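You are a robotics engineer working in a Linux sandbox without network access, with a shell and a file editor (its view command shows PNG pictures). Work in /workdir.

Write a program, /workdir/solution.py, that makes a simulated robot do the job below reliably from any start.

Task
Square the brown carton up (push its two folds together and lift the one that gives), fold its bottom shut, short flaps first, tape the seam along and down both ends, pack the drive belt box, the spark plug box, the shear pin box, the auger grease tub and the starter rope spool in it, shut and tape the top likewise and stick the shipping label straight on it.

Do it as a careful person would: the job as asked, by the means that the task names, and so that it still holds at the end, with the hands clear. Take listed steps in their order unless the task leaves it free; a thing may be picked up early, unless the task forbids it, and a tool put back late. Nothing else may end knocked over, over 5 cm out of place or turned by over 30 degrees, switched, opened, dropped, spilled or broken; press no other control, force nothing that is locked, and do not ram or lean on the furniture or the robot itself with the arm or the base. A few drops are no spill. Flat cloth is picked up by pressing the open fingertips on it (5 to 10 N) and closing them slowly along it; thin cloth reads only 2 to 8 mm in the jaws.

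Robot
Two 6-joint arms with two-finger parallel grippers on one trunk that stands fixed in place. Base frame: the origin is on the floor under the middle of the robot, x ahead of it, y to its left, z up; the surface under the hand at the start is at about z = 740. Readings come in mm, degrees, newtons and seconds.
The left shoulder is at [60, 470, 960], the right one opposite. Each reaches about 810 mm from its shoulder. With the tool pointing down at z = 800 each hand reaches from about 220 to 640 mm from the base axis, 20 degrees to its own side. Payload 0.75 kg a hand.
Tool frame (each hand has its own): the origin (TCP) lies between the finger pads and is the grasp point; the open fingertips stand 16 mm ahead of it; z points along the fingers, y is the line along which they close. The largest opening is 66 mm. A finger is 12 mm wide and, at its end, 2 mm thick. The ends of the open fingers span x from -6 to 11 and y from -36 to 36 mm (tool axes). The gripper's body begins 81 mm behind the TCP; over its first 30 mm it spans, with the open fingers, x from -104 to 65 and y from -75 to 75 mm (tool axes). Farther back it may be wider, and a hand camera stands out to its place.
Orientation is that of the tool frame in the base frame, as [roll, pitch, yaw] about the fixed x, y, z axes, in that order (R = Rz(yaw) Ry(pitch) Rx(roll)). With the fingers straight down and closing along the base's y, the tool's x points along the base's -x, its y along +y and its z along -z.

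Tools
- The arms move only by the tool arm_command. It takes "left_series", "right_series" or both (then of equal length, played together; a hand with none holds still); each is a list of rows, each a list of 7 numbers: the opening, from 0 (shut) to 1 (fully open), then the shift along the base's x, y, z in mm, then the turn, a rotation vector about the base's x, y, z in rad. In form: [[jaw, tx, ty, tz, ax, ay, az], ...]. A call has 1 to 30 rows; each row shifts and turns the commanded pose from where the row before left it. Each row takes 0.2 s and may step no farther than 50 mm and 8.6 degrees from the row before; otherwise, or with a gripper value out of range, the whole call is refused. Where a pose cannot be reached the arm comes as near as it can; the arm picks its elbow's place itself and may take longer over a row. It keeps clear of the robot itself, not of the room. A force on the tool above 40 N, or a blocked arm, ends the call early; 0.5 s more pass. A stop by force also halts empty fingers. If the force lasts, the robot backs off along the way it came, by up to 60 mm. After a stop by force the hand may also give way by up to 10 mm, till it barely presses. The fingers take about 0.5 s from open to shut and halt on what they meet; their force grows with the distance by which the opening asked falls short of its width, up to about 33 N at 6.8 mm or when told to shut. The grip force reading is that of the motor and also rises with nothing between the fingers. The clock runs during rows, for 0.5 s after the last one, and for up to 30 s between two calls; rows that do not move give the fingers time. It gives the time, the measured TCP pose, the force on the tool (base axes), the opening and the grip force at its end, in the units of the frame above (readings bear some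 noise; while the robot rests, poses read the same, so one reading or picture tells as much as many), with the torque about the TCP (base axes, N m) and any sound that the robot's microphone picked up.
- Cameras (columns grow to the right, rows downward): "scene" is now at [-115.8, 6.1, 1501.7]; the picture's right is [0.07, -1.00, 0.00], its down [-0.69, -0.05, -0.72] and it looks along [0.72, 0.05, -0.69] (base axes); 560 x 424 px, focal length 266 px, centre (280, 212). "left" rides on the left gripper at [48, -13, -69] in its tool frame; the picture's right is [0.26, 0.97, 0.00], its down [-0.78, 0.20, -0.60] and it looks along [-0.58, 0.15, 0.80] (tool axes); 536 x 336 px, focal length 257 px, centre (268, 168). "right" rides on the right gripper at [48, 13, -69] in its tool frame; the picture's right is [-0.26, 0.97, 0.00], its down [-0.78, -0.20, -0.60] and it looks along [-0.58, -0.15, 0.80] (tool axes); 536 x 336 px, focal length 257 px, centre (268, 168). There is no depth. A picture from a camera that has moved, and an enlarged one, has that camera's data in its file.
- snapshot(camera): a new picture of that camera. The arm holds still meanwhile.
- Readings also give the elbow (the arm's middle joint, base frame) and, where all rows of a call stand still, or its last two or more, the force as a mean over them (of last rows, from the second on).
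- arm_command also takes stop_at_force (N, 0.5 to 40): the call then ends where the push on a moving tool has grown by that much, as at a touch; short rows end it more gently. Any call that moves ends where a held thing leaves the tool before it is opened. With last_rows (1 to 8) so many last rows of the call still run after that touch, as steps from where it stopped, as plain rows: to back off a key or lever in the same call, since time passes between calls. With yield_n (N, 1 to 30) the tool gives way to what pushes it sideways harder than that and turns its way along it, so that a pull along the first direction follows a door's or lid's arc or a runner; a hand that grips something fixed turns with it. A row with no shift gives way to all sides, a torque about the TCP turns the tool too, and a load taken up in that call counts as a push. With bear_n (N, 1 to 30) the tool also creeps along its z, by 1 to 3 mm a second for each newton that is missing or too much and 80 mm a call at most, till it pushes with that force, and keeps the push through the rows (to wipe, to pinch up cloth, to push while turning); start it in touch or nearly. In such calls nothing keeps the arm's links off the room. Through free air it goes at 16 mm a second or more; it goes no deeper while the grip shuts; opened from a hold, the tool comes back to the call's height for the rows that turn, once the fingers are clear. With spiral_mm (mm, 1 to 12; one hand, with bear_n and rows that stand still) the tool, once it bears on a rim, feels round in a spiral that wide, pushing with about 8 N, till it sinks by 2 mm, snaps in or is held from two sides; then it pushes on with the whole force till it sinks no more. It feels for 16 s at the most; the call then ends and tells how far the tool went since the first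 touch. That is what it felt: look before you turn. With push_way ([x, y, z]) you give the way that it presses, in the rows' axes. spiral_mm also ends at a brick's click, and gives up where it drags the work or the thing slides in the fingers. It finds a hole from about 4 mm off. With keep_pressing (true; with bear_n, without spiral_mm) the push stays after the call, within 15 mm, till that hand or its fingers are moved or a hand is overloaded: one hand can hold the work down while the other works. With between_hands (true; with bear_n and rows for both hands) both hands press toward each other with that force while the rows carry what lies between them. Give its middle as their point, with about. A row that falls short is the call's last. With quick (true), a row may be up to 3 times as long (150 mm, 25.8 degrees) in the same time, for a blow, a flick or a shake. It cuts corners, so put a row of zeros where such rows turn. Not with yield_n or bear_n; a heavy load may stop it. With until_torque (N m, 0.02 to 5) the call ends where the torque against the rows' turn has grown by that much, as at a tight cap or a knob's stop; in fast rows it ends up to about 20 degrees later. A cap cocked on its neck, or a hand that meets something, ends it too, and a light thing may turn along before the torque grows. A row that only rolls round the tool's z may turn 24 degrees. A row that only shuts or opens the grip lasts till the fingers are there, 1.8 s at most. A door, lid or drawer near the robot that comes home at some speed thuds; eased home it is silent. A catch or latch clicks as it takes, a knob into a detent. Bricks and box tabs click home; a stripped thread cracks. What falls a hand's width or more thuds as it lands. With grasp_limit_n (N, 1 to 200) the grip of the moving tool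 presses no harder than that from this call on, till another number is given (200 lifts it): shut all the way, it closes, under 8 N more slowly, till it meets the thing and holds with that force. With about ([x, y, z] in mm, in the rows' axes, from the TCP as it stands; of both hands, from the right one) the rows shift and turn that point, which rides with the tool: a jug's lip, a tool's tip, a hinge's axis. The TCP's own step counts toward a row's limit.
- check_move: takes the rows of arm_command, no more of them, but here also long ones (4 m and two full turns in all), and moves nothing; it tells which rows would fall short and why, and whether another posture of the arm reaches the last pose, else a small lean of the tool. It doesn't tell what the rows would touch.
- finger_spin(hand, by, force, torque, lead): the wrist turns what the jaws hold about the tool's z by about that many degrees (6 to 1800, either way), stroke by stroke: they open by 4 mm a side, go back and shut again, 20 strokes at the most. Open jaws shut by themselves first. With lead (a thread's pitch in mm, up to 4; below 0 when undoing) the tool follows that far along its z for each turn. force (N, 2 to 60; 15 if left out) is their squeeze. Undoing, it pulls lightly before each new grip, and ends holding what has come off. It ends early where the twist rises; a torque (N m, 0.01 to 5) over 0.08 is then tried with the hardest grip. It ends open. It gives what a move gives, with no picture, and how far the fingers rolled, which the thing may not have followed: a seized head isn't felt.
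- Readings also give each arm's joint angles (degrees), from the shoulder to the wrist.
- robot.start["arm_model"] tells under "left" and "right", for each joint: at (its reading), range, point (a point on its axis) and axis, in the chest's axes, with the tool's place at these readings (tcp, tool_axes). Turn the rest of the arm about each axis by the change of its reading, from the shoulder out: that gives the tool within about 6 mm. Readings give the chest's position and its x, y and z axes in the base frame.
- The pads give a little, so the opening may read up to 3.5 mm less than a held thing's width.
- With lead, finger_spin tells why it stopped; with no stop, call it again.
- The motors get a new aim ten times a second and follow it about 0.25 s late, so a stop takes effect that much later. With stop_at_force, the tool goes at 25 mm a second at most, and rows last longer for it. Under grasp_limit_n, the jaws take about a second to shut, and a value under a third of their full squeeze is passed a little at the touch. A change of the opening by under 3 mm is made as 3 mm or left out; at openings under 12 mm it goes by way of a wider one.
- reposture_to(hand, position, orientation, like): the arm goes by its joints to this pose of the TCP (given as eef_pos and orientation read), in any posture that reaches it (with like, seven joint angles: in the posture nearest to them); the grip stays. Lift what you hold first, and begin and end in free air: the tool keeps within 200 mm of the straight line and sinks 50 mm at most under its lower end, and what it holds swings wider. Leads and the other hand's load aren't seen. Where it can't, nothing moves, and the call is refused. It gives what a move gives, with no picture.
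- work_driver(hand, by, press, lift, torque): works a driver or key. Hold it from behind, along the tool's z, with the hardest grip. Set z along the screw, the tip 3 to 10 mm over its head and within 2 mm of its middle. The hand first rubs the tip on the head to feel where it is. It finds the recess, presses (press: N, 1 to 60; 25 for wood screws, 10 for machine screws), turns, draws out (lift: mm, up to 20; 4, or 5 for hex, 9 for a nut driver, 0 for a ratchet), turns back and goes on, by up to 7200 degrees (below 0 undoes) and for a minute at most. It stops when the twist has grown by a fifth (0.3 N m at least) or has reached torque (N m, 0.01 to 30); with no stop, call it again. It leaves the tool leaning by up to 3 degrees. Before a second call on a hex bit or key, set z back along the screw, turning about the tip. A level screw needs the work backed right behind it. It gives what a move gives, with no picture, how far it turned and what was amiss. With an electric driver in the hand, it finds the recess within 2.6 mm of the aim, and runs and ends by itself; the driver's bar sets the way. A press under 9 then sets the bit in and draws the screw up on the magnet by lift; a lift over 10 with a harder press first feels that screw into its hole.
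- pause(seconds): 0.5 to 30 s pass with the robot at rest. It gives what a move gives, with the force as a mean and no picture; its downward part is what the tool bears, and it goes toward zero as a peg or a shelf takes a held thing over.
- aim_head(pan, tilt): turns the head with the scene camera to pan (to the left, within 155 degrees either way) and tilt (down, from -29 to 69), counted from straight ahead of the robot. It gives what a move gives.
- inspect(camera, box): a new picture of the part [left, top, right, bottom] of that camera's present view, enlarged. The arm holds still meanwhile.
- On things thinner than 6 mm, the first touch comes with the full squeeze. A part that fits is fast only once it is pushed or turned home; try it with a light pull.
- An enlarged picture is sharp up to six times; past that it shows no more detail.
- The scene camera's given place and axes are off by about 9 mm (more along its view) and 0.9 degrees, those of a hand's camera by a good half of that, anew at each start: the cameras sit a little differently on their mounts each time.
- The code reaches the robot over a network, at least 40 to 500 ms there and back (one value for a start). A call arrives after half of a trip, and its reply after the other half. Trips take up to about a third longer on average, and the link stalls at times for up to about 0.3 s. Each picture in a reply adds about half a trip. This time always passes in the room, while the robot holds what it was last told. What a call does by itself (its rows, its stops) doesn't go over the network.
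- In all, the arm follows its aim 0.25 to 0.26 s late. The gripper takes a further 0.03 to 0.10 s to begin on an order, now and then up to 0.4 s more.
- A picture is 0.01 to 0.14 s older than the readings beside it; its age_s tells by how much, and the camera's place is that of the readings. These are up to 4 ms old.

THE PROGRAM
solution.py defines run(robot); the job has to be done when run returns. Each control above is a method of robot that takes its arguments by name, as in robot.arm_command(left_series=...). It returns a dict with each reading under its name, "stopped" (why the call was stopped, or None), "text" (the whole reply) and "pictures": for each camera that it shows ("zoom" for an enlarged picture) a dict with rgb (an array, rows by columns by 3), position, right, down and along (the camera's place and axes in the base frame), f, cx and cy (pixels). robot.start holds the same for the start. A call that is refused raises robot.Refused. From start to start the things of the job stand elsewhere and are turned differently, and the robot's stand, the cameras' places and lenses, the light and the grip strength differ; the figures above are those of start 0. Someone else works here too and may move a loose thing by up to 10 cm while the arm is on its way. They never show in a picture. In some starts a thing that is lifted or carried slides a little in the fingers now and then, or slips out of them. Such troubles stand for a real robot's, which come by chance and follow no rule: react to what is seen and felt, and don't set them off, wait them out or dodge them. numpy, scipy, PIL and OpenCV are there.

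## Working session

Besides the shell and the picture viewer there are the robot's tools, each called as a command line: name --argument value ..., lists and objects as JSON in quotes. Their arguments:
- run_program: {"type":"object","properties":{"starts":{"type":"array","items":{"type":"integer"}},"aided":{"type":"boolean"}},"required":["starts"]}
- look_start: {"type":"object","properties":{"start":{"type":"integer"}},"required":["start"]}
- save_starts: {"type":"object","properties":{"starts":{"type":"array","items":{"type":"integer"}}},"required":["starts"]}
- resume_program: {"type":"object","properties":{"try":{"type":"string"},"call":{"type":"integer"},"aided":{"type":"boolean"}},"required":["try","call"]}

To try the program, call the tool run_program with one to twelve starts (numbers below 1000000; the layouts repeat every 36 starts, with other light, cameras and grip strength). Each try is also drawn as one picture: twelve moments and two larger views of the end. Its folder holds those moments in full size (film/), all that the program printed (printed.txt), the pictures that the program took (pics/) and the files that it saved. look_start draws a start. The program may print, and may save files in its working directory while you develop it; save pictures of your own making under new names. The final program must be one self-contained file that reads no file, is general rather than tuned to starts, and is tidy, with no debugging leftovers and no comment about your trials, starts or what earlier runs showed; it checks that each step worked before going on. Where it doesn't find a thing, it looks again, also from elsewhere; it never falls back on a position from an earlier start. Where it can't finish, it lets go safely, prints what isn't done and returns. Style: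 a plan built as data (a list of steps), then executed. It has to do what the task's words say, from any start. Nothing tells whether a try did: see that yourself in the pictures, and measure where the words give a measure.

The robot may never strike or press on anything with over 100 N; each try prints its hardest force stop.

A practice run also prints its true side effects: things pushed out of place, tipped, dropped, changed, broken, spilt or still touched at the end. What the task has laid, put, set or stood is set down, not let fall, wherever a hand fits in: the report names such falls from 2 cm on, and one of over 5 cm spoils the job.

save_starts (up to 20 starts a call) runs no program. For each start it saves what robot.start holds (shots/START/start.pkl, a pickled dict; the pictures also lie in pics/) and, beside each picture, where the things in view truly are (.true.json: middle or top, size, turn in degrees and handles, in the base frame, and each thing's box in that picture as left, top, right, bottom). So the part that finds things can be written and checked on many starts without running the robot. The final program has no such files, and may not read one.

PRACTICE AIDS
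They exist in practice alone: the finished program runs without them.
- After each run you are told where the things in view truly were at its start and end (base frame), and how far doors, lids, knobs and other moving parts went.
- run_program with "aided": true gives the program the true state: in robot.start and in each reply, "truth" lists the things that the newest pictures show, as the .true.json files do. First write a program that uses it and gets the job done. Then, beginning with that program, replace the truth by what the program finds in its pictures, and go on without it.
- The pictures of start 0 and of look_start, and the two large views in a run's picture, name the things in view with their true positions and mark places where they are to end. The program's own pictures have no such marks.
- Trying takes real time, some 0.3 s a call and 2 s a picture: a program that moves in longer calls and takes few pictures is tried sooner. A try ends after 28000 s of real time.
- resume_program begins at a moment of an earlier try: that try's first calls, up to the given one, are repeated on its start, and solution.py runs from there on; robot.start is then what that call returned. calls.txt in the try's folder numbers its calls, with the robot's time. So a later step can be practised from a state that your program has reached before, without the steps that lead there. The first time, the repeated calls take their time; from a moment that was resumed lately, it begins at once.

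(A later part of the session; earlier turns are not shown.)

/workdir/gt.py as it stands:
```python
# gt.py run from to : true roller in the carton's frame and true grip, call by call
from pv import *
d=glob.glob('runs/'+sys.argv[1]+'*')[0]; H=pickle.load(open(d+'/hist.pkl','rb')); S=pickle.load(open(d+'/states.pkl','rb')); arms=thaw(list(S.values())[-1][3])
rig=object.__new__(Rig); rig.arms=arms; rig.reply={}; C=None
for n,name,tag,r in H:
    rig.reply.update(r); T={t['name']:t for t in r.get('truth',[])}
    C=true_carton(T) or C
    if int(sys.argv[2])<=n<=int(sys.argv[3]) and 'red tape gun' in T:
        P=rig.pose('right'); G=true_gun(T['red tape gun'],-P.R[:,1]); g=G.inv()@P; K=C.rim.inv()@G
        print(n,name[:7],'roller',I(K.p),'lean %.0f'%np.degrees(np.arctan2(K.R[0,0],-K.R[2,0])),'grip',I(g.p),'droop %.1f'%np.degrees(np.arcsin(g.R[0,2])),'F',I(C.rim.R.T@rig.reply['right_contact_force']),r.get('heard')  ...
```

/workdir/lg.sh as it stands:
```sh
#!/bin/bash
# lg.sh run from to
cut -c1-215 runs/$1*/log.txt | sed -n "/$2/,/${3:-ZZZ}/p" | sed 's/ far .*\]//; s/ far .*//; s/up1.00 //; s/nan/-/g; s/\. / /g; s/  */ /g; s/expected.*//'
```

View /tmp/a.png

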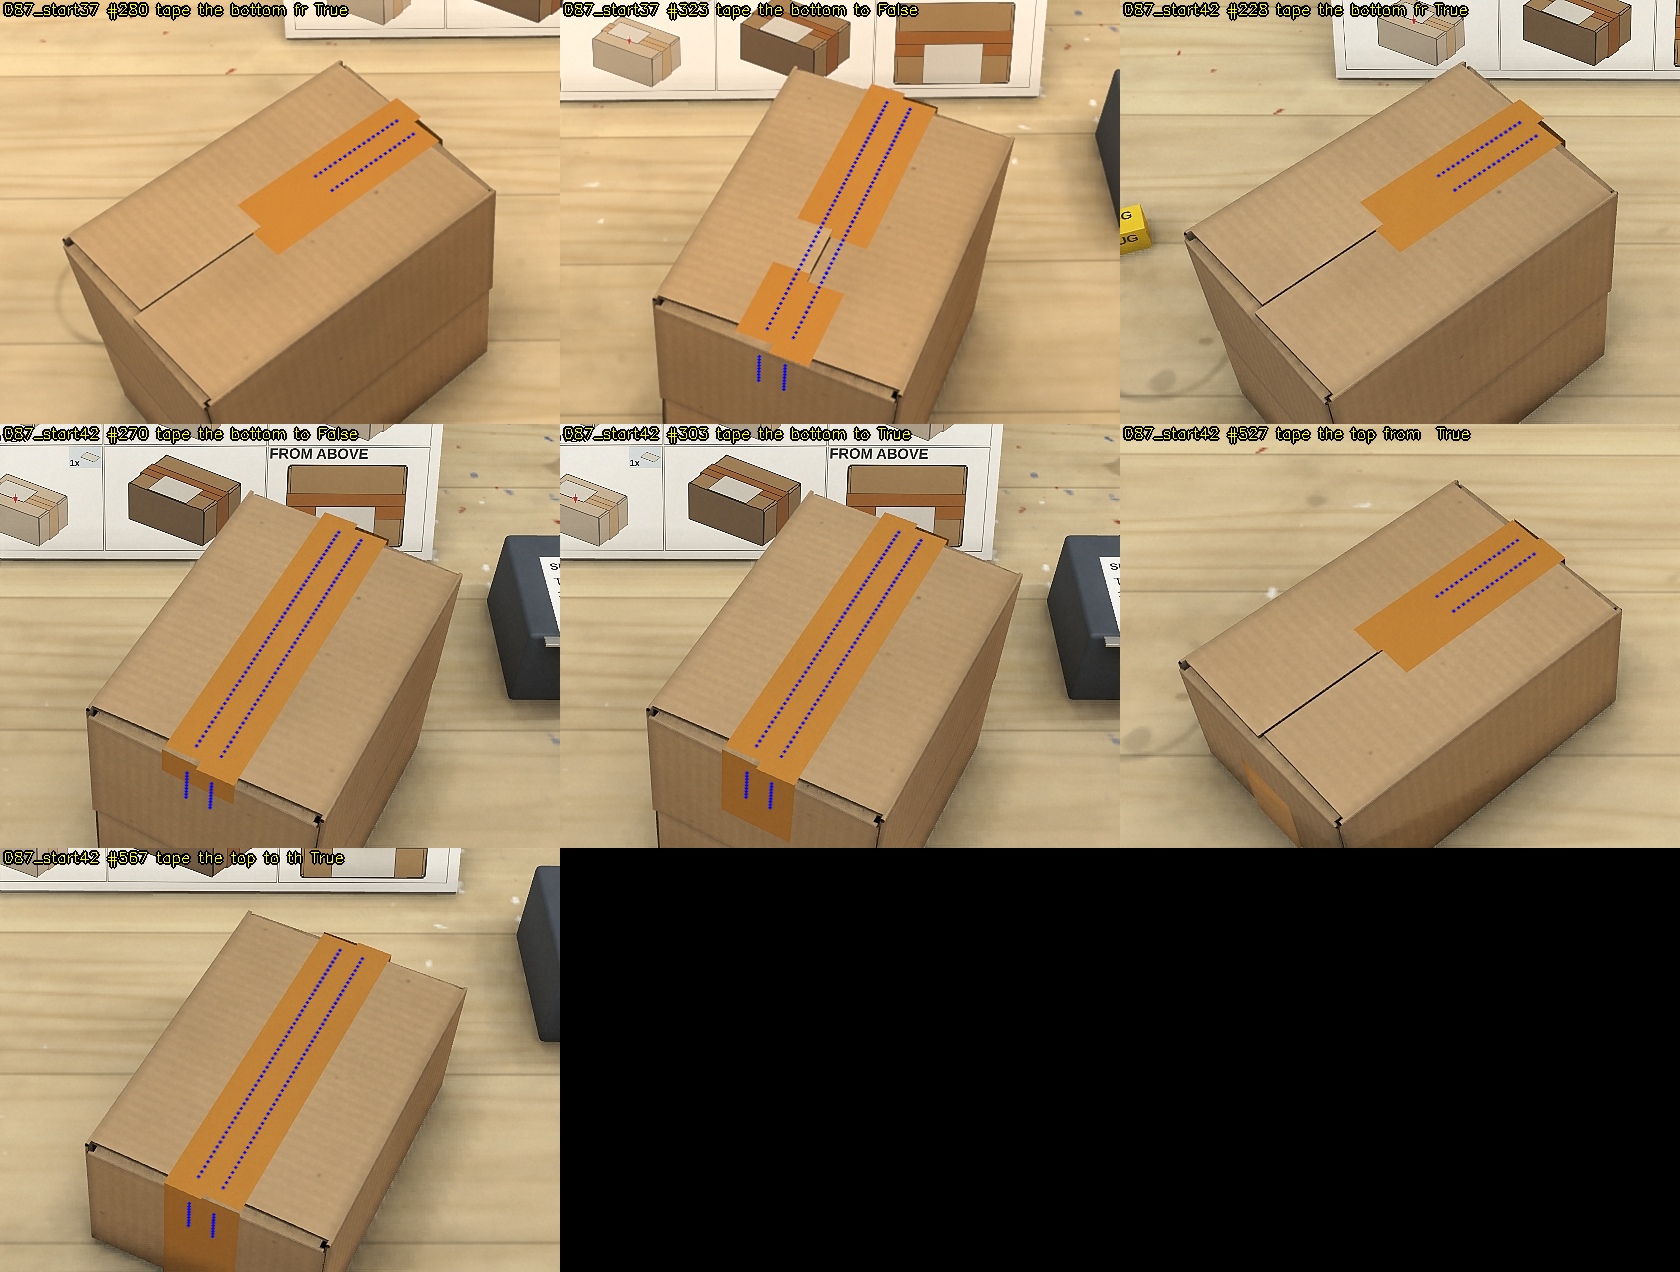

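```bash
cd /workdir && ./lg.sh 087_start42 "== 15" "== 16" | grep -v "^ find #" | head -80; python3 gt.py 087_start42 246 268 | grep arm_c;  python3 gt.py 087_start42 285 299 | grep arm_c; python3 gt.py 087_start42 208 224 | grep arm_c; grep find_gun runs/087_start42/log.txt
```

```text
== 15 tape the bottom to the other end #237 t436 real 670
 find_gun_in_hand #238 0.1s [-202.5 33.5 -6.4] droop 38 roller err 2 -4 -4
 #239 |l 439 3 992 e -2 1 -2 F -5 4 0 w0 || 392 -70 917 m151 t87 fl [- 90 90 90.] 
 #240 |l 443 2 995 e 1 0 1 F -6 3 -1 w0 
 check_place #241 0.2s Carton 
 #242 |l 445 -37 926 e -1 0 6 F -2 2 7 w0 || 392 -70 917 m151 t87 fl [91 90 90 90.] 
 #243 |l 444 -37 926 e -1 0 0 F 1 0 23 w0 
 #244 |l 443 -38 926 e -1 -1 0 F -1 1 26 w0 
 #245 |r 479 -89 1180 e 3 4 1 F -5 -4 -8 w22 
 #246 |r 476 -93 1173 e 0 -1 -6 F 6 5 1 w22 
 #247 |r 475 -94 1184 e 0 -1 5 F -4 -3 -9 w22 
 #248 |r 475 -93 1173 e 0 0 -6 F 1 0 -2 w22 
 find_gun_in_hand #249 0.1s [-203.6 33.5 -7.9] droop 39 roller err 5 5 -2
 #250 |r 476 -90 1183 e 0 1 3 F -6 -5 -8 w22 || 393 -70 917 m151 t87 fl [- 90 90 90.] 
 #251 |r 476 -91 1128 e 0 0 -1 F 7 5 -2 w22 
 #252 |r 472 -88 1122 e 0 1 -2 F 3 0 13 w22 rip
 #253 |r 399 -53 1125 e -3 -3 -1 F 4 3 7 w22 || 393 -69 917 m151 t87 fl [- 90 90 90.] rip, rip, rip
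 #254 |r 322 -3 1121 e -1 0 -3 F 0 -5 1 w22 rip, rip
 #255 |r 240 42 1104 e 0 -1 -5 F 1 -5 0 w22 rip, rip
 #256 |r 234 42 1129 e 0 -2 0 F 0 1 -6 w22 || 393 -70 917 m151 t87 fl [- 90 90 90.] 
 #257 |r 172 78 1102 e -1 -1 1 F 2 -7 -6 w22 
 #258 |r 153 89 1043 e -1 0 -3 F 0 1 -2 w22 
 #259 |r 182 76 1047 e 16 -6 2 F -6 11 -4 w23 rip
 #260 |r 191 74 1018 e 24 -9 0 F -5 2 -1 w24 || 393 -70 917 m152 t87 fl [- 90 90 90.] 
 #261 |r 192 76 998 e 24 -8 -1 F -4 3 -1 w24 
 #262 |r 168 84 1031 e 2 2 4 F 1 0 -7 w24 
 #263 |r 199 62 1094 e -1 -1 0 F 0 2 -6 w22 
 #264 |r 227 50 1157 e 0 2 1 F 0 1 -8 w22 
 #265 |r 272 21 1198 e -1 -1 -2 F 0 1 -8 w22 snap
 #266 |r 359 -443 1022 e 2 1 -3 F 5 1 -3 w22 
 #267 |l 442 4 985 e 0 3 -9 F 6 -4 -2 w0 
 #268 |l 354 443 1028 e -2 -1 4 F 6 -1 2 w0 || 393 -70 917 m151 t87 fl [- 90 90 90.] 
 find_carton #269 0.5s q 0.59 393 -70 916 m151 t88 fl [90 90 90 90.] | 
 tape_lies #270 0.1s False
PRINT Trouble as I tape the bottom to the other end: the tape has not taken all along.
 find_carton #271 0.5s q 0.59 393 -70 916 m151 t88 fl [90 90 90 90.] | 
 find_gun_in_hand #275 0.1s [-205.1 33.5 -8.7] droop 43 roller err 2 -1 -3
 #276 |l 442 0 994 e 1 -2 0 F -5 5 -1 w0 || 393 -70 917 m151 t87 fl [- 90 90 90.] 
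 check_place #277 0.1s Carton 
 #278 |l 447 -36 926 e 2 1 6 F 3 -1 5 w0 || 393 -70 917 m152 t87 fl [91 90 90 90.] 
 #279 |l 445 -37 926 e -2 -1 -1 F 3 -3 24 w0 || 393 -70 917 m151 t87 fl [91 90 90 90.] 
 #280 |l 445 -37 926 e -2 -2 -1 F 3 -3 29 w0 
 #281 |r 476 -90 1183 e -1 1 2 F -6 -4 -8 w22 
 find_gun_in_hand #282 0.1s [-205.5 33.5 -7.9] droop 43 roller err 2 4 0
 #283 |r 478 -90 1181 e 1 1 0 F 2 2 -1 w22 || 393 -70 917 m152 t87 fl [- 90 90 90.] 
 #284 |r 478 -94 1127 e 2 -2 -3 F 8 5 0 w22 
 #285 |r 469 -88 1123 e -3 1 -1 F 4 2 14 w22 rip
 #286 |r 399 -52 1126 e -3 -1 -1 F 5 4 5 w22 rip, rip
 #287 |r 323 -5 1122 e -1 0 -3 F 0 -6 2 w22 rip
 #288 |r 237 45 1106 e -2 3 -4 F 1 -6 -2 w22 rip, rip, rip
 #289 |r 231 43 1133 e -1 0 4 F 1 1 -7 w22 
 #290 |r 169 77 1101 e -2 1 0 F 2 -9 -6 w22 
 #291 |r 153 86 1043 e 1 0 -3 F 1 1 -2 w22 
 #292 |r 179 74 1047 e 15 -6 1 F -6 11 -3 w23 rip
 #293 |r 184 73 1020 e 19 -7 1 F -5 4 -2 w23 rip
 #294 |r 185 73 1001 e 20 -9 1 F -7 4 -2 w23 
 #295 |r 164 79 1029 e 0 -1 2 F 0 1 -8 w23 
 #296 |r 197 64 1096 e 0 2 1 F -1 2 -7 w23 
 #297 |r 225 47 1157 e -1 1 0 F -1 1 -6 w22 snap
 #298 |r 273 18 1201 e 1 -3 0 F 0 2 -7 w22 
 #299 |r 359 -442 1024 e 3 2 0 F 5 1 -3 w22 
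 #300 |l 441 3 986 e 0 1 -8 F 5 -6 0 w0 
 #301 |l 356 442 1023 e 0 -2 -1 F 6 -1 1 w0 || 393 -70 917 m152 t87 fl [- 90 90 90.] 
 find_carton #302 0.4s q 0.59 393 -70 916 m151 t88 fl [90 90 90 90.] | 
 tape_lies #303 0.0s True
== 16 put the tape gun back #303 t555 real 912
246 arm_com roller -47 6 65 lean 1 grip -202 35 -2 droop 36.0 F -3 -7 1 
247 arm_com roller -49 2 75 lean -0 grip -202 35 -2 droop 36.3 F 2 5 -9 
248 arm_com roller -44 5 66 lean 1 grip -202 35 -2 droop 36.0 F -1 0 -1 
250 arm_com roller -48 3 75 lean -0 grip -202 35 -2 droop 36.0 F 3 7 -8 
251 arm_com roller -49 7 20 lean 0 grip -202 35 -2 droop 36.0 F -4 -8 -2 
252 arm_com roller -42 5 14 lean 0 grip -202 35 -3 droop 35.9 F -3 -1 13 rip
253 arm_com roller 19 10 14 lean -6 grip -203 34 -2 droop 35.9 F -2 -4 7 rip, rip, rip
254 arm_com roller 53 9 14 lean -22 grip -202 34 -3 droop 34.7 F -2 5 1 rip, rip
255 arm_com roller 100 8 14 lean -37 grip -202 35 -3 droop 35.0 F -3 4 0 rip, rip
256 arm_com roller 108 6 37 lean -36 grip -202 35 -3 droop 35.8 F 0 -1 -6 
257 arm_com roller 145 9 33 lean -49 grip -202 35 -4 droop 35.1 F -5 5 -6 
258 arm_com roller 141 9 -4 lean -59 grip -203 35 -3 droop 35.0 F 0 -1 -2 
259 arm_com roller 128 16 -16 lean -51 grip -203 34 -3 droop 32.7 F 10 -7 -4 rip
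260 arm_com roller 131 26 -51 lean -48 grip -203 34 -3 droop 29.1 F 5 1 -1 
261 arm_com roller 131 24 -71 lean -48 grip -203 33 -3 droop 29.2 F 5 -1 -1 
262 arm_com roller 173 24 -52 lean -41 grip -203 34 -3 droop 28.8 F -1 0 -7 
263 arm_com roller 163 9 -6 lean -32 grip -204 35 -3 droop 34.7 F 1 -1 -6 
264 arm_com roller 161 0 47 lean -22 grip -204 35 -3 droop 36.3 F 1 -1 -8 
265 arm_com roller 125 3 86 lean -18 grip -204 36 -3 droop 36.6 F 1 -1 -8 snap
266 arm_com roller -6 399 -22 lean 40 grip -205 33 -3 droop 40.0 F -4 -3 -3 
267 arm_com roller -8 398 -24 lean 39 grip -205 33 -3 droop 41.0 F -3 -3 -3 
268 arm_com roller -6 399 -23 lean 40 grip -205 33 -3 droop 40.2 F -4 -3 -3 
285 arm_com roller -39 6 13 lean 1 grip -205 35 -3 droop 40.0 F -2 -3 14 rip
286 arm_com roller 23 7 14 lean -4 grip -204 34 -3 droop 40.7 F -2 -5 5 rip, rip
287 arm_com roller 49 8 15 lean -23 grip -204 35 -3 droop 39.7 F -3 5 2 rip
288 arm_com roller 106 6 14 lean -36 grip -204 36 -4 droop 39.7 F -4 5 -2 rip, rip, rip
289 arm_com roller 110 8 40 lean -36 grip -204 35 -4 droop 39.6 F 0 -2 -7 
290 arm_com roller 145 9 31 lean -49 grip -205 35 -4 droop 39.4 F -6 7 -7 
291 arm_com roller 137 7 -3 lean -59 grip -205 35 -4 droop 40.0 F 0 -1 -2 
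292 arm_com roller 128 8 -19 lean -51 grip -206 34 -4 droop 39.5 F 10 -7 -3 rip
293 arm_com roller 127 9 -50 lean -50 grip -206 34 -5 droop 38.9 F 6 -1 -1 rip
294 arm_com roller 128 10 -71 lean -49 grip -207 33 -4 droop 38.8 F 8 -1 -2 
295 arm_com roller 165 11 -54 lean -43 grip -206 34 -4 droop 38.6 F 0 -1 -8 
296 arm_com roller 167 -4 -7 lean -30 grip -207 34 -5 droop 42.4 F 2 -2 -7 
297 arm_com roller 164 -5 45 lean -21 grip -207 34 -4 droop 42.9 F 1 0 -6 snap
298 arm_com roller 121 -5 86 lean -18 grip -207 35 -4 droop 43.1 F 1 -1 -7 
299 arm_com roller -17 392 -34 lean 34 grip -207 33 -4 droop 46.0 F -4 -3 -3 
208 arm_com roller -277 463 5 lean 39 grip -199 33 -2 droop 32.2 F 1 1 -4 
209 arm_com roller -166 0 13 lean 50 grip -202 34 -2 droop 33.5 F 3 6 -4 
210 arm_com roller -168 -6 20 lean 51 grip -202 35 -2 droop 33.9 F 3 7 -5 
212 arm_com roller -168 2 21 lean 51 grip -202 35 -2 droop 34.0 F 4 7 -6 
213 arm_com roller -140 3 -33 lean 57 grip -201 34 -2 droop 33.9 F 0 -1 -3 
214 arm_com roller -126 6 -39 lean 54 grip -202 35 -2 droop 33.7 F -12 -6 -6 rip
215 arm_com roller -127 5 -36 lean 52 grip -202 34 -2 droop 33.7 F -6 -1 -8 rip
216 arm_com roller -128 8 -18 lean 50 grip -202 35 -2 droop 32.4 F -7 -2 -8 rip
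217 arm_com roller -130 7 23 lean 47 grip -202 35 -2 droop 32.3 F 0 -1 -7 
218 arm_com roller -101 1 29 lean 34 grip -202 35 -2 droop 34.4 F 0 -1 -7 
219 arm_com roller -82 4 14 lean 37 grip -203 34 -2 droop 34.3 F -2 0 5 rip
220 arm_com roller -38 1 14 lean 26 grip -203 34 -3 droop 34.8 F -1 -1 -3 rip, rip, rip
221 arm_com roller 8 -3 14 lean 20 grip -202 34 -3 droop 35.1 F -2 6 -1 rip, rip
222 arm_com roller -22 -2 53 lean 22 grip -203 35 -3 droop 35.1 F 0 0 -7 
223 arm_com roller -69 0 92 lean 36 grip -203 35 -2 droop 34.4 F 2 8 -7 snap
224 arm_com roller -270 460 -5 lean 38 grip -202 33 -2 droop 35.6 F -3 -4 -2 
   find_gun_in_hand #201 0.2s  [-199.1   33.5   -6. ] droop 34 roller err 3 1 -2
   find_gun_in_hand #202 0.1s  [-200.2   33.5   -7.2] droop 35 roller err 2 -1 -4
   find_gun_in_hand #211 0.2s  [-202.5   33.5   -7.2] droop 37 roller err 5 3 -2
   find_gun_in_hand #238 0.1s  [-202.5   33.5   -6.4] droop 38 roller err 2 -4 -4
   find_gun_in_hand #249 0.1s  [-203.6   33.5   -7.9] droop 39 roller err 5 5 -2
   find_gun_in_hand #275 0.1s  [-205.1   33.5   -8.7] droop 43 roller err 2 -1 -3
   find_gun_in_hand #282 0.1s  [-205.5   33.5   -7.9] droop 43 roller err 2 4 0
   find_gun_in_hand #499 0.1s  [-203.2   33.5   -6.4] droop 45 roller err 2 -3 -2
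   find_gun_in_hand #500 0.1s  [-203.2   33.5   -7.5] droop 44 roller err -2 0 2
   find_gun_in_hand #510 0.1s  [-204.    33.5   -8.7] droop 45 roller err -1 0 -2
   find_gun_in_hand #537 0.2s  [-203.6   33.5   -8.3] droop 47 roller err -1 1 1
   find_gun_in_hand #546 0.1s  [-206.2   33.5   -7.9] droop 48 roller err 3 1 -4
```

```bash
cd /workdir; ls; wc -l s2/*.py; cat mk.sh
```

```text
b.sh
cal0.py
cal1.py
cal2.py
cal3.py
cal4.py
dbg.py
dbgp.py
ed.py
fr.py
fr2.py
fr3.py
gt.py
jh.py
lay.py
lg.sh
lk.py
lt.py
mk.sh
mock.py
mock2.py
mockall.sh
mont.py
old
ortho.py
pics
pv.py
rep.py
rs.py
runs
s2
s2_bak_084
s2_bak_087
s2_bak_1400
sc1.py
scan2.py
scan3.py
scan4.py
scan5.py
scan6.py
scan7.py
scan_label.py
scan_tape.py
scanp.py
sh.py
shots
show.sh
showm.sh
solution.py
src
st.py
st2.py
stand.py
start0
sv.py
t1.py
t2.py
t3.py
t4.py
t5.py
t6.py
t_cal.py
t_goods.py
truth
v
x_crease.py
x_label.py
x_look.py
x_probe.py
x_sq.py
x_time.py
   280 s2/a_kin.py
   281 s2/b_rig.py
   390 s2/c_sight.py
   208 s2/d_things.py
    78 s2/e_eyes.py
   183 s2/f_find.py
   714 s2/g_job.py
    80 s2/h_plan.py
   167 s2/z_dev.py
  2381 total
#!/bin/bash
# [R=run dir prefix] mk.sh "dict(...)" : development build;  mk.sh final
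cd /workdir
if [ "$1" = final ]; then cat s2/[a-h]_*.py > solution.py; else
{ cat s2/[a-h]_*.py; echo; echo "OPT = ${1:-dict()}"; cat s2/z_dev.py; [ -n "$X" ] && cat $X
if [ -n "$R" ]; then python3 -c "
import base64,zlib,glob
print('STATES =',repr(base64.b64encode(zlib.compress(open(glob.glob('runs/$R*/states.pkl')[0],'rb').read()))))"; fi; } > ${O:-solution.py}; fi
python3 -c "import ast;ast.parse(open('${O:-solution.py}').read())"
```

```bash
cd /workdir; cat s2/a_kin.py s2/b_rig.py
```

```text
"""Sets up a flat carton, tapes its bottom, packs it, tapes its top and labels it, with two arms."""

import itertools
from collections import namedtuple
from contextlib import suppress
from functools import cached_property

import cv2
import numpy as np
from scipy.optimize import least_squares
from scipy.spatial.transform import Rotation

X, Y, Z = np.eye(3)
HANDS = ('left', 'right')
OTHER = {'left': 'right', 'right': 'left'}
TABLE = 740.0
TIP = 16.0
OPENING = 66.0


class Stuck(Exception):
    """A step cannot be done or did not work."""


# ---------------------------------------------------------------- geometry

def vec(*v):
    return np.array(v, float)


def length(v):
    return np.linalg.norm(v, axis=-1)


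def unit(v):
    return np.asarray(v, float) / length(v)


def cos(degrees):
    return np.cos(np.radians(degrees))


def sin(degrees):
    return np.sin(np.radians(degrees))


def rotvec(R):
    return Rotation.from_matrix(R).as_rotvec()


def from_rotvec(v):
    return Rotation.from_rotvec(v).as_matrix()


def turn(axis, degrees):
    return cv2.Rodrigues(unit(axis) * np.radians(degrees))[0]


def heading(degrees):
    return vec(cos(degrees), sin(degrees), 0)


def azimuth(v):
    return np.degrees(np.arctan2(v[..., 1], v[..., 0]))


def wrap(a, period=360.0):
    return (a + period / 2) % period - period / 2


def axes(z, y):
    """Tool orientation with the fingers along z, closing (as nearly as can be) along y."""
    z = unit(z)
    y = unit(y - z * (y @ z))
    return np.column_stack([np.cross(y, z), y, z])


def leaning(way, degrees):
    """The direction that points down and, by so many degrees, along a level way."""
    return way * sin(degrees) - Z * cos(degrees)


class Pose:
    """A rigid placement, or a run of them: position p (mm) and orientation R."""

    def __init__(self, p, R=np.eye(3)):
        self.p, self.R = np.array(p, float), np.array(R, float)

    def __matmul__(self, other):
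        if isinstance(other, Pose):
            return Pose(self @ other.p, self.R @ other.R)
        return self.p + np.asarray(other, float) @ self.R.T

    def __getitem__(self, i):
        return Pose(self.p[i], self.R[i])

    @property
    def yaw(self):
        return azimuth(self.R[:, 0])

    def inv(self):
        return Pose(-self.R.T @ self.p, self.R.T)

    def shifted(self, d):
        return Pose(self.p + d, self.R)

    def turned(self, axis, degrees, about=None):
        about = self.p if about is None else about
        Q = turn(axis, degrees)
        return Pose(about + Q @ (self.p - about), Q @ self.R)

    def toward(self, other, t):
        t = np.asarray(t, float)[..., None]
        return Pose(self.p + t * (other.p - self.p), from_rotvec(t * rotvec(other.R @ self.R.T)) @ self.R)

    def gap(self, other):
        """Millimetres and degrees to another pose."""
        cosine = (np.sum(self.R * other.R) - 1) / 2
        return length(other.p - self.p), np.degrees(np.arccos(np.clip(cosine, -1, 1)))

    def backed(self, distance):
        return self.shifted(-distance * self.R[:, 2])

    def rolled(self, degrees=180):
        return self.turned(self.R[:, 2], degrees)


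def level(x, y, z, yaw):
    return Pose([x, y, z], turn(Z, yaw))


def tip_pose(point, R):
    """Tool pose that puts the middle of the fingertips at a point."""
    return Pose(point, R).backed(TIP)


def subdivide(paths, step, turn_step):
    """Runs of poses, a small step apart, that take the hands through their waypoints together."""
    runs = {h: [p[0].toward(p[0], [0])] for h, p in paths.items()}
    for i in range(1, max(map(len, paths.values()))):
        legs = {h: (p[min(i, len(p)) - 1], p[min(i, len(p) - 1)]) for h, p in paths.items()}
        n = max(1, int(np.ceil(max(max(vec(*a.gap(b)) / [step, turn_step]) for a, b in legs.values()) - 1e-3)))
        for h, (a, b) in legs.items():
            runs[h].append(a.toward(b, np.arange(1, n + 1) / n))
    return {h: Pose(np.concatenate([r.p for r in run]), np.concatenate([r.R for r in run])) for h, run in runs.items()}


# ---------------------------------------------------------------- arm kinematics

SHOULDER = {'left': vec(60, 470, 960), 'right': vec(60, -470, 960)}
MIRROR = {'left': vec(-1, 1, 1, -1, 1, -1), 'right': np.ones(6)}
UPPER, UPPER_LEAN, FORE, HAND = 305.85, 11.227, 300.0, 199.7
JOINT_LOW = vec(-175, -104, UPPER_LEAN + 6, -175, -105, -175)
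JOINT_HIGH = vec(175, 70, 178, 175, 126, 175)
WRIST_TO_TOOL = np.array([[0, 0, 1.0], [0, 1, 0], [-1, 0, 0]])


def about_axis(i, degrees):
    j, k = (i + 1) % 3, (i + 2) % 3
    R = np.zeros(np.shape(degrees) + (3, 3))
    R[..., i, i] = 1
    R[..., j, j] = R[..., k, k] = cos(degrees)
    R[..., k, j], R[..., j, k] = sin(degrees), -sin(degrees)
    return R


def limbs(hand, joints):
    """Tool pose, elbow and wrist for six joint angles, or for a run of them."""
    q = (joints * MIRROR[hand]).T
    waist = about_axis(2, q[0])
    elbow = SHOULDER[hand] + (waist @ about_axis(1, q[1] + UPPER_LEAN))[..., 2] * UPPER
    fore = waist @ about_axis(1, q[1] + q[2] - 90)
    wrist = elbow + fore[..., 0] * FORE
    R = fore @ about_axis(0, q[3]) @ about_axis(1, q[4]) @ about_axis(0, q[5]) @ WRIST_TO_TOOL
    return Pose(wrist + HAND * R[..., 2], R), elbow, wrist


def forward(hand, joints):
    return limbs(hand, joints)[0]


def inverse(hand, pose, bend):
    """Elbow-up joint angles with the wrist bent one way (1) or the other (-1); the arm stretches where it is too short."""
    w = pose.p - HAND * pose.R[..., 2] - SHOULDER[hand]
    d = length(w)

    def corner(a, b, opposite):
        return np.degrees(np.arccos(np.clip((a * a + b * b - opposite * opposite) / (2 * a * b), -1, 1)))

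    q0 = azimuth(w)
    q1 = np.degrees(np.arccos(w[..., 2] / d)) - corner(UPPER, d, FORE) - UPPER_LEAN
    q2 = 180 - corner(UPPER, FORE, d) + UPPER_LEAN
    M = about_axis(1, 90 - q1 - q2) @ about_axis(2, -q0) @ pose.R @ WRIST_TO_TOOL.T
    q3 = np.arctan2(bend * M[..., 1, 0], -bend * M[..., 2, 0])
    q4 = bend * np.arccos(np.clip(M[..., 0, 0], -1, 1))
    q5 = np.arctan2(bend * M[..., 0, 1], bend * M[..., 0, 2])
    return np.stack([q0, q1, q2, *np.degrees([q3, q4, q5])], -1) * MIRROR[hand]


def follow(hand, run, bend):
    """Joint angles along a run of poses, without jumps of a whole turn."""
    return np.degrees(np.unwrap(np.radians(inverse(hand, run, bend)), axis=0))


def slack(q):
    """Degrees left to the nearest joint limit or to the outstretched elbow."""
    return min((q - JOINT_LOW).min(), (JOINT_HIGH - q).min())


def radial(hand, point):
    """The level direction from a shoulder to a point."""
    return heading(azimuth(point - SHOULDER[hand]))


# ---------------------------------------------------------------- keeping clear

def grid(*values):
    return np.array(list(itertools.product(*values)), float)


# The gripper behind the fingers as balls (x, y, z, radius) in the tool's axes.
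GRIPPER = np.vstack([grid((-18, 18), (-40, -15, 15, 40), (-91, -101), [10]),
                     grid((-12, 12), (-65, 65), (-91, -101), [10]),
                     grid((-94, -70, -45), (-12, 12), (-93, -105), [10]),
                     [[50, 0, -82, 16], [0, 0, -135, 33], [0, 0, -170, 36], [0, 0, -200, 40]]])
FINGER = grid((4, 18, 32, 46, 60, 75), (-1, 1), (-1, 1))
LINK_BALLS = 8


def placed(run, balls):
    """Balls given in the tool's axes, at each pose of a run."""
    middles = run.p[..., None, :] + balls[:, :3] @ np.swapaxes(run.R, -1, -2)
    return np.concatenate([middles, np.broadcast_to(balls[:, 3:], (*middles.shape[:-1], 1))], -1)


def arm_balls(hand, joints, width):
    """Balls that cover the fingers and the rest of an arm, at each posture of a run."""
    run, elbow, wrist = limbs(hand, np.atleast_2d(joints))
    back, across, side = FINGER.T
    fingers = np.c_[across * (3 + 0.42 * np.minimum(back, 60)), side * (width / 2 + 0.445 * np.minimum(back, 70) - 1),
                    TIP - back, np.full(len(back), 3)]
    links = np.stack([elbow + t * (wrist - elbow) for t in np.linspace(0, 1, LINK_BALLS)], 1)
    links = np.concatenate([links, np.full((*links.shape[:2], 1), 34)], -1)
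    return placed(run, fingers), np.concatenate([placed(run, GRIPPER), links], 1)


CORNERS = grid((-1, 1), (-1, 1), (-1, 1))


class Block:
    """A box-shaped obstacle."""

    def __init__(self, pose, size):
        self.pose, self.half = pose, vec(*size) / 2

    def corners(self):
        return self.pose @ (CORNERS * self.half)

    def distance(self, points):
        d = np.abs((points - self.pose.p) @ self.pose.R) - self.half
        return length(np.maximum(d, 0)) + np.minimum(d.max(-1), 0)


def clearance(balls, blocks):
    """For each posture of a run, the least room between its balls and some blocks."""
    room = np.full(len(balls), 999.0)
    for block in blocks:
        room = np.minimum(room, (block.distance(balls[..., :3]) - balls[..., 3]).min(1))
    return room


def between(balls, others):
    """For each posture of a run, the least room between the balls of two arms."""
    apart = length(balls[:, :, None, :3] - others[:, None, :, :3])
    return (apart - balls[:, :, None, 3] - others[:, None, :, 3]).min((1, 2))


BENCH = Block(Pose([400, 0, TABLE - 100]), (2000, 3000, 200))
STAND = Block(Pose([-113, 0, 740]), (600, 1600, 204))
SHOULDERS = {hand: Block(Pose(p - 70 * Z), (130, 130, 240)) for hand, p in SHOULDER.items()}


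# ---------------------------------------------------------------- moving the arms

# In degrees: what each joint gives for a newton metre on the tool, and how it sags and sticks under the arm's own weight.
COMPLIANCE = vec(0.3, 0.25, 0.22, 0.5, 0.3, 2.0)
SAG = vec(0, 0.11, 0.05, 0.3, 0.25, 0)
FRICTION, FRICTION_GROWTH = vec(0.19, 0.43, 0.22, 0.15, 0.22, 0.17), vec(0, 0.06, 0.05, 0.1, 0, 0)
HOME = vec(5, -15, 110, 0, 80, 0)
NO_FORCE = np.zeros(3)

Way = namedtuple('Way', 'score margin path postures')


def softness(hand, q, force, load):
    """Degrees that each joint is told to go beyond its place: to push with a force, against its sag and against its friction."""
    run, elbow, wrist = limbs(hand, q + 0.01 * np.eye(7, 6))
    work = np.array([run.p @ (force + load * Z), 8 * elbow[:, 2] + 17.5 * wrist[:, 2] + 5.5 * run.p[:, 2], load * run.p[:, 2]])
    push, own, carried = np.degrees(work[:, :6] - work[:, 6:]) / 10
    return COMPLIANCE * push, SAG * own, FRICTION + FRICTION_GROWTH * np.abs(own + carried)


def joint_track(hand, postures):
    """Postures a row apart that go by the joints through the given ones."""
    track = [postures[0]]
    for a, b in zip(postures, postures[1:]):
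        run = forward(hand, np.linspace(a, b, 9))
        shift, spin = np.max([run[i].gap(run[i + 1]) for i in range(8)], axis=0) * 8
        track += list(np.linspace(a, b, 2 + int(max(shift / 40, spin / 7.5, np.abs(b - a).max() / 10)))[1:])
    return np.array(track)


def nearly_straight(bend):
    """A posture in free air with the wrist bent a little one way or the other."""
    return vec(5, -15, 125, 0, 20 * np.sign(bend), 0)


def spare(room):
    """The least room along a track beyond what is wanted, which is little at its ends and 25 mm on the way."""
    ramp = 2.0 * np.arange(len(room)) - 4
    return (room - np.minimum(25, np.minimum(room[0] + ramp, room[-1] + ramp[::-1]))).min()


class Arm:
    """What is known of one arm and its hand."""

    def __init__(self):
        self.offset = np.zeros(6)  # true joint angles less the readings
        self.mount = np.zeros(6)  # true place of the hand camera against the given one
        self.aim = None  # the posture that it was last sent to, while it presses on something
        self.lag, self.strain = np.zeros(6), np.zeros(6)
        self.opening = OPENING
        self.load, self.held = 0.0, np.zeros((0, 4))  # the weight of what it holds, and balls around that in the tool's axes

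    def unload(self):
        self.load, self.held = 0.0, np.zeros((0, 4))


class Rig:
    """The two arms. Goals are true poses; joint offsets, friction and softness are made up for in the rows."""

    def __init__(self, robot):
        self.robot = robot
        self.reply = dict(robot.start)
        self.arms = {h: Arm() for h in HANDS}
        self.sounds = ''

    def call(self, name, **arguments):
        try:
            reply = getattr(self.robot, name)(**arguments)
        except self.robot.Refused as refusal:
            raise Stuck(f'{name} was refused: {refusal}') from None
        self.reply.update(reply)
        self.sounds += str(reply.get('heard') or '')
        return reply

    def read_joints(self, hand):
        """The motors' angles, refined by the finer reading of the tool's pose."""
        q = np.delete(self.reply[hand + '_joint angles'], 2)
        R = Rotation.from_euler('xyz', self.reply[hand + '_orientation'], degrees=True).as_matrix()
        finer = wrap(inverse(hand, Pose(self.reply[hand + '_eef_pos'], R), np.sign(q[4]) or 1) - q)
        return q + finer if np.abs(finer).max() < 1 else q

    def joints(self, hand):
        return self.read_joints(hand) + self.arms[hand].offset

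    def pose(self, hand):
        return forward(hand, self.joints(hand))

    def tip(self, hand):
        return self.pose(hand) @ (TIP * Z)

    def width(self, hand):
        return self.reply[hand + '_width']

    def aim(self, hand):
        return self.joints(hand) if self.arms[hand].aim is None else self.arms[hand].aim

    def goal(self, hand):
        """Where the hand is, or is meant to be while it presses."""
        return forward(hand, self.aim(hand))

    def commands(self, hand, track, push):
        """Poses to command along a track of true postures, building up a push (N) over the first rows."""
        arm = self.arms[hand]
        out = []
        for i, q in enumerate(track):
            give, sag, friction = softness(hand, q, push, arm.load)
            if i:
                change = (give - arm.strain) / max(1, min(4, len(track)) - i)
                arm.strain = arm.strain + change
                arm.lag = np.clip(arm.lag + 12 * (q - track[i - 1] + change), -friction, friction)
            out.append(q + sag + arm.strain + arm.lag)
        run = forward(hand, np.array(out) - arm.offset)
        return [run[i] for i in range(len(out))]

    def drive(self, tracks, push):
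        """Plays tracks of postures together; a stop or a row that falls short raises Stuck."""
        runs = subdivide({h: self.commands(h, t, push.get(h, NO_FORCE)) for h, t in tracks.items()}, 49, 8.5)
        rows = {h + '_series': np.c_[np.full(len(run.p) - 1, self.arms[h].opening / OPENING), np.diff(run.p, axis=0),
                                     rotvec(run.R[1:] @ run.R[:-1].transpose(0, 2, 1))].tolist() for h, run in runs.items()}
        for h, track in tracks.items():
            self.arms[h].aim = track[-1] if h in push else None
        for i in range(0, len(next(iter(rows.values()))), 30):
            reply = self.call('arm_command', **{name: series[i:i + 30] for name, series in rows.items()})
            if reply['stopped'] or 'out of reach' in reply['text']:
                for h in tracks:
                    self.arms[h].aim, self.arms[h].lag, self.arms[h].strain = None, np.zeros(6), np.zeros(6)
                raise Stuck(f'a move ended early: {reply["stopped"] or "out of reach"}')

    def move(self, paths, step=25.0, push=None, jaws=None, rest=0):
        """Moves hands along straight lines through waypoints; push gives the force of each hand that is in touch."""
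        paths, push, jaws = {h: p if isinstance(p, list) else [p] for h, p in paths.items()}, push or {}, jaws or {}
        for h in (*push, *jaws):
            paths.setdefault(h, [self.goal(h)])
        tracks = {}
        for h, run in subdivide({h: [self.goal(h)] + p for h, p in paths.items()}, step, min(6.5, step / 2)).items():
            track = follow(h, run, np.sign(self.aim(h)[4]))
            track += 360 * np.round((self.aim(h) - track[0]) / 360)
            if slack(track) < min(-5, slack(track[0]) - 1):
                raise Stuck(f'the {h} hand cannot reach {np.round(run.p[-1])}')
            tracks[h] = np.vstack([track] + [track[-1]] * rest)
        for h, opening in jaws.items():
            self.arms[h].opening = opening
        self.drive(tracks, push)

    def press(self, push, rest=3):
        self.move({}, push=push, rest=rest)

    def bear_down(self, hand, force):
        """Presses a hand on what it touches until it reads about so many newtons."""
        push = 0
        for _ in range(2):
            push += 0.7 * (force - self.reply[hand + '_contact_force'][2])
            self.press({hand: -push * Z})

    def wait(self, seconds):
        self.call('pause', seconds=seconds)

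    def grip(self, jaws):
        self.move({}, jaws=jaws, rest=3)

    def settle(self, goals, within=2.0):
        """Corrects free hands until they are within some millimetres of their goals."""
        for _ in range(3):
            off = {h: g for h, g in goals.items() if max(self.pose(h).gap(g)) > within}
            if off:
                self.move(off)

    def balls(self, hand, track, opening=None):
        """Balls around the fingers with what they hold, and around the rest of the arm."""
        arm = self.arms[hand]
        fingers, body = arm_balls(hand, track, arm.opening if opening is None else opening)
        return np.concatenate([fingers, placed(forward(hand, np.atleast_2d(track)), arm.held)], 1), body

    def room(self, hand, track, blocks):
        """For each posture of a track, the room to the blocks and to the other arm where it is now."""
        balls = np.concatenate(self.balls(hand, track), 1)
        others = np.concatenate(self.balls(OTHER[hand], self.joints(OTHER[hand])), 1)
        return np.min([clearance(balls, blocks), clearance(balls[:, :-LINK_BALLS], [SHOULDERS[hand]]), between(balls, others)], axis=0)

    def apart(self, tracks, openings):
        """For each step of two tracks, the room between the arms."""
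        steps = np.arange(max(map(len, tracks.values())))
        return between(*(np.concatenate(self.balls(h, t.take(steps, 0, mode='clip'), openings.get(h)), 1) for h, t in tracks.items()))

    def route(self, hand, q, blocks):
        """A track through free air to a posture, over whatever is in the way; None if there is none."""
        def raised(posture, degrees):
            return posture - degrees * np.eye(6)[1]

        def drawn_in(posture, lift):
            return np.r_[raised(HOME, lift)[:3], posture[3:]]

        now, best = self.joints(hand), (-np.inf, None)
        lifts = [(8, 0), (0, 8), (8, 8), (18, 0), (0, 18), (18, 18), (30, 30)]
        detours = [[]] + [[raised(now, a), raised(q, b)] for a, b in lifts]
        detours += [[raised(now, a), drawn_in(now, a), drawn_in(q, a), raised(q, a)] for a in (0, 12, 25)]
        for detour in detours:
            track = joint_track(hand, [now, *detour, q])
            room = self.room(hand, track, [BENCH, *blocks])
            if room.min() >= min(5, room[0] - 5, room[-1] - 5) and spare(room) > best[0]:
                best = spare(room), track
            if best[0] >= 0:
                break
        return best[1]

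    def travel(self, postures, blocks, openings=None):
        """Takes hands to postures by their joints: together where that is safe, else one after the other."""
        openings = {h: (openings or {}).get(h, self.arms[h].opening) for h in postures}
        postures = {h: q for h, q in postures.items() if np.abs(self.joints(h) - q).max() > 2.5 or openings[h] != self.arms[h].opening}
        for hand in postures:
            self.arms[hand].opening = openings[hand]
        if len(postures) == 2 and all(self.joints(h)[4] * q[4] > 0 for h, q in postures.items()):
            tracks = {h: self.route(h, q, blocks) for h, q in postures.items()}
            if all(track is not None for track in tracks.values()) and spare(self.apart(tracks, {}) - 15) >= 0:
                return self.drive(tracks, {})
        for hand, q in postures.items():
            if self.joints(hand)[4] * q[4] < 0:
                self.go(hand, nearly_straight(-q[4]), blocks)
                self.reposture(hand, nearly_straight(q[4]))
            self.go(hand, q, blocks)

    def go(self, hand, q, blocks):
        track = self.route(hand, q, blocks)
        if track is None:
            raise Stuck(f'the {hand} hand has no free way')
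        self.drive({hand: track}, {})

    def reposture(self, hand, q):
        """Swings the wrist through its straight position, which rows cannot do."""
        arm, now = self.arms[hand], self.joints(hand)
        pose = forward(hand, q - arm.offset)
        self.call('reposture_to', hand=hand, position=pose.p.tolist(), like=np.insert(q - arm.offset, 2, 0).tolist(),
                  orientation=Rotation.from_matrix(pose.R).as_euler('xyz', degrees=True).tolist())
        arm.aim, arm.lag, arm.strain = None, FRICTION * np.sign(q - now), np.zeros(6)

    def ways(self, hand, options, blocks, touched, opening, enough, breadth=0):
        """The best ways for a hand to follow one of some paths, given as (cost, waypoints); a low score is good.

        The margin is the least of the joints' slack and the room left. The fingers may meet the bench and the touched blocks.
        """
        found = []
        for cost, path in sorted(options, key=lambda option: option[0]):
            if found and cost - enough > min(way.score for way in found) + breadth:
                break
            corners = Pose([p.p for p in path], [p.R for p in path])
            for bend in (1, -1):
                postures = inverse(hand, corners, bend)
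                if slack(postures) < -2:
                    continue
                track = follow(hand, subdivide({hand: path}, 30, 12)[hand], bend)
                read = track - self.arms[hand].offset
                margin = min(enough, slack(read) - 1, slack(track) + 2, (bend * read[:, 4]).min() - 12)
                if margin > 0:
                    fingers, body = self.balls(hand, track, opening)
                    margin = min(margin, clearance(fingers, blocks).min(), clearance(body, [BENCH, *blocks, *touched]).min(),
                                 clearance(body[:, :-LINK_BALLS], [SHOULDERS[hand]]).min())
                if margin > 0:
                    found.append(Way(cost + 0.005 * np.abs(track[0] - HOME).sum() + (bend < 0) - margin, margin, path, postures))
        return sorted(found, key=lambda way: way.score)

    def choose(self, variants, blocks, touched, openings, enough=12.0):
        """Among variants, each {hand: options}, the best {hand: way} in which the arms keep clear of each other."""
        found = []
        for variant in variants:
            ways = []
            for hand, options in variant.items():
                ways.append(self.ways(hand, options, blocks, touched, openings[hand], enough, 8 * (len(variant) - 1)) if all(ways) else [])
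            found += [(sum(way.score for way in together), dict(zip(variant, together))) for together in itertools.product(*ways)]
        best = np.inf, None
        for score, choice in sorted(found, key=lambda pair: pair[0]):
            if score - enough >= best[0]:
                break
            tracks = {hand: way.postures for hand, way in choice.items()}
            gap = min(enough, self.apart(tracks, openings).min() - 3) if len(tracks) == 2 else enough
            if gap > 0 and score - gap < best[0]:
                best = score - gap, choice
        if best[1] is None:
            raise Stuck('the hands cannot get there')
        return best[1]
```

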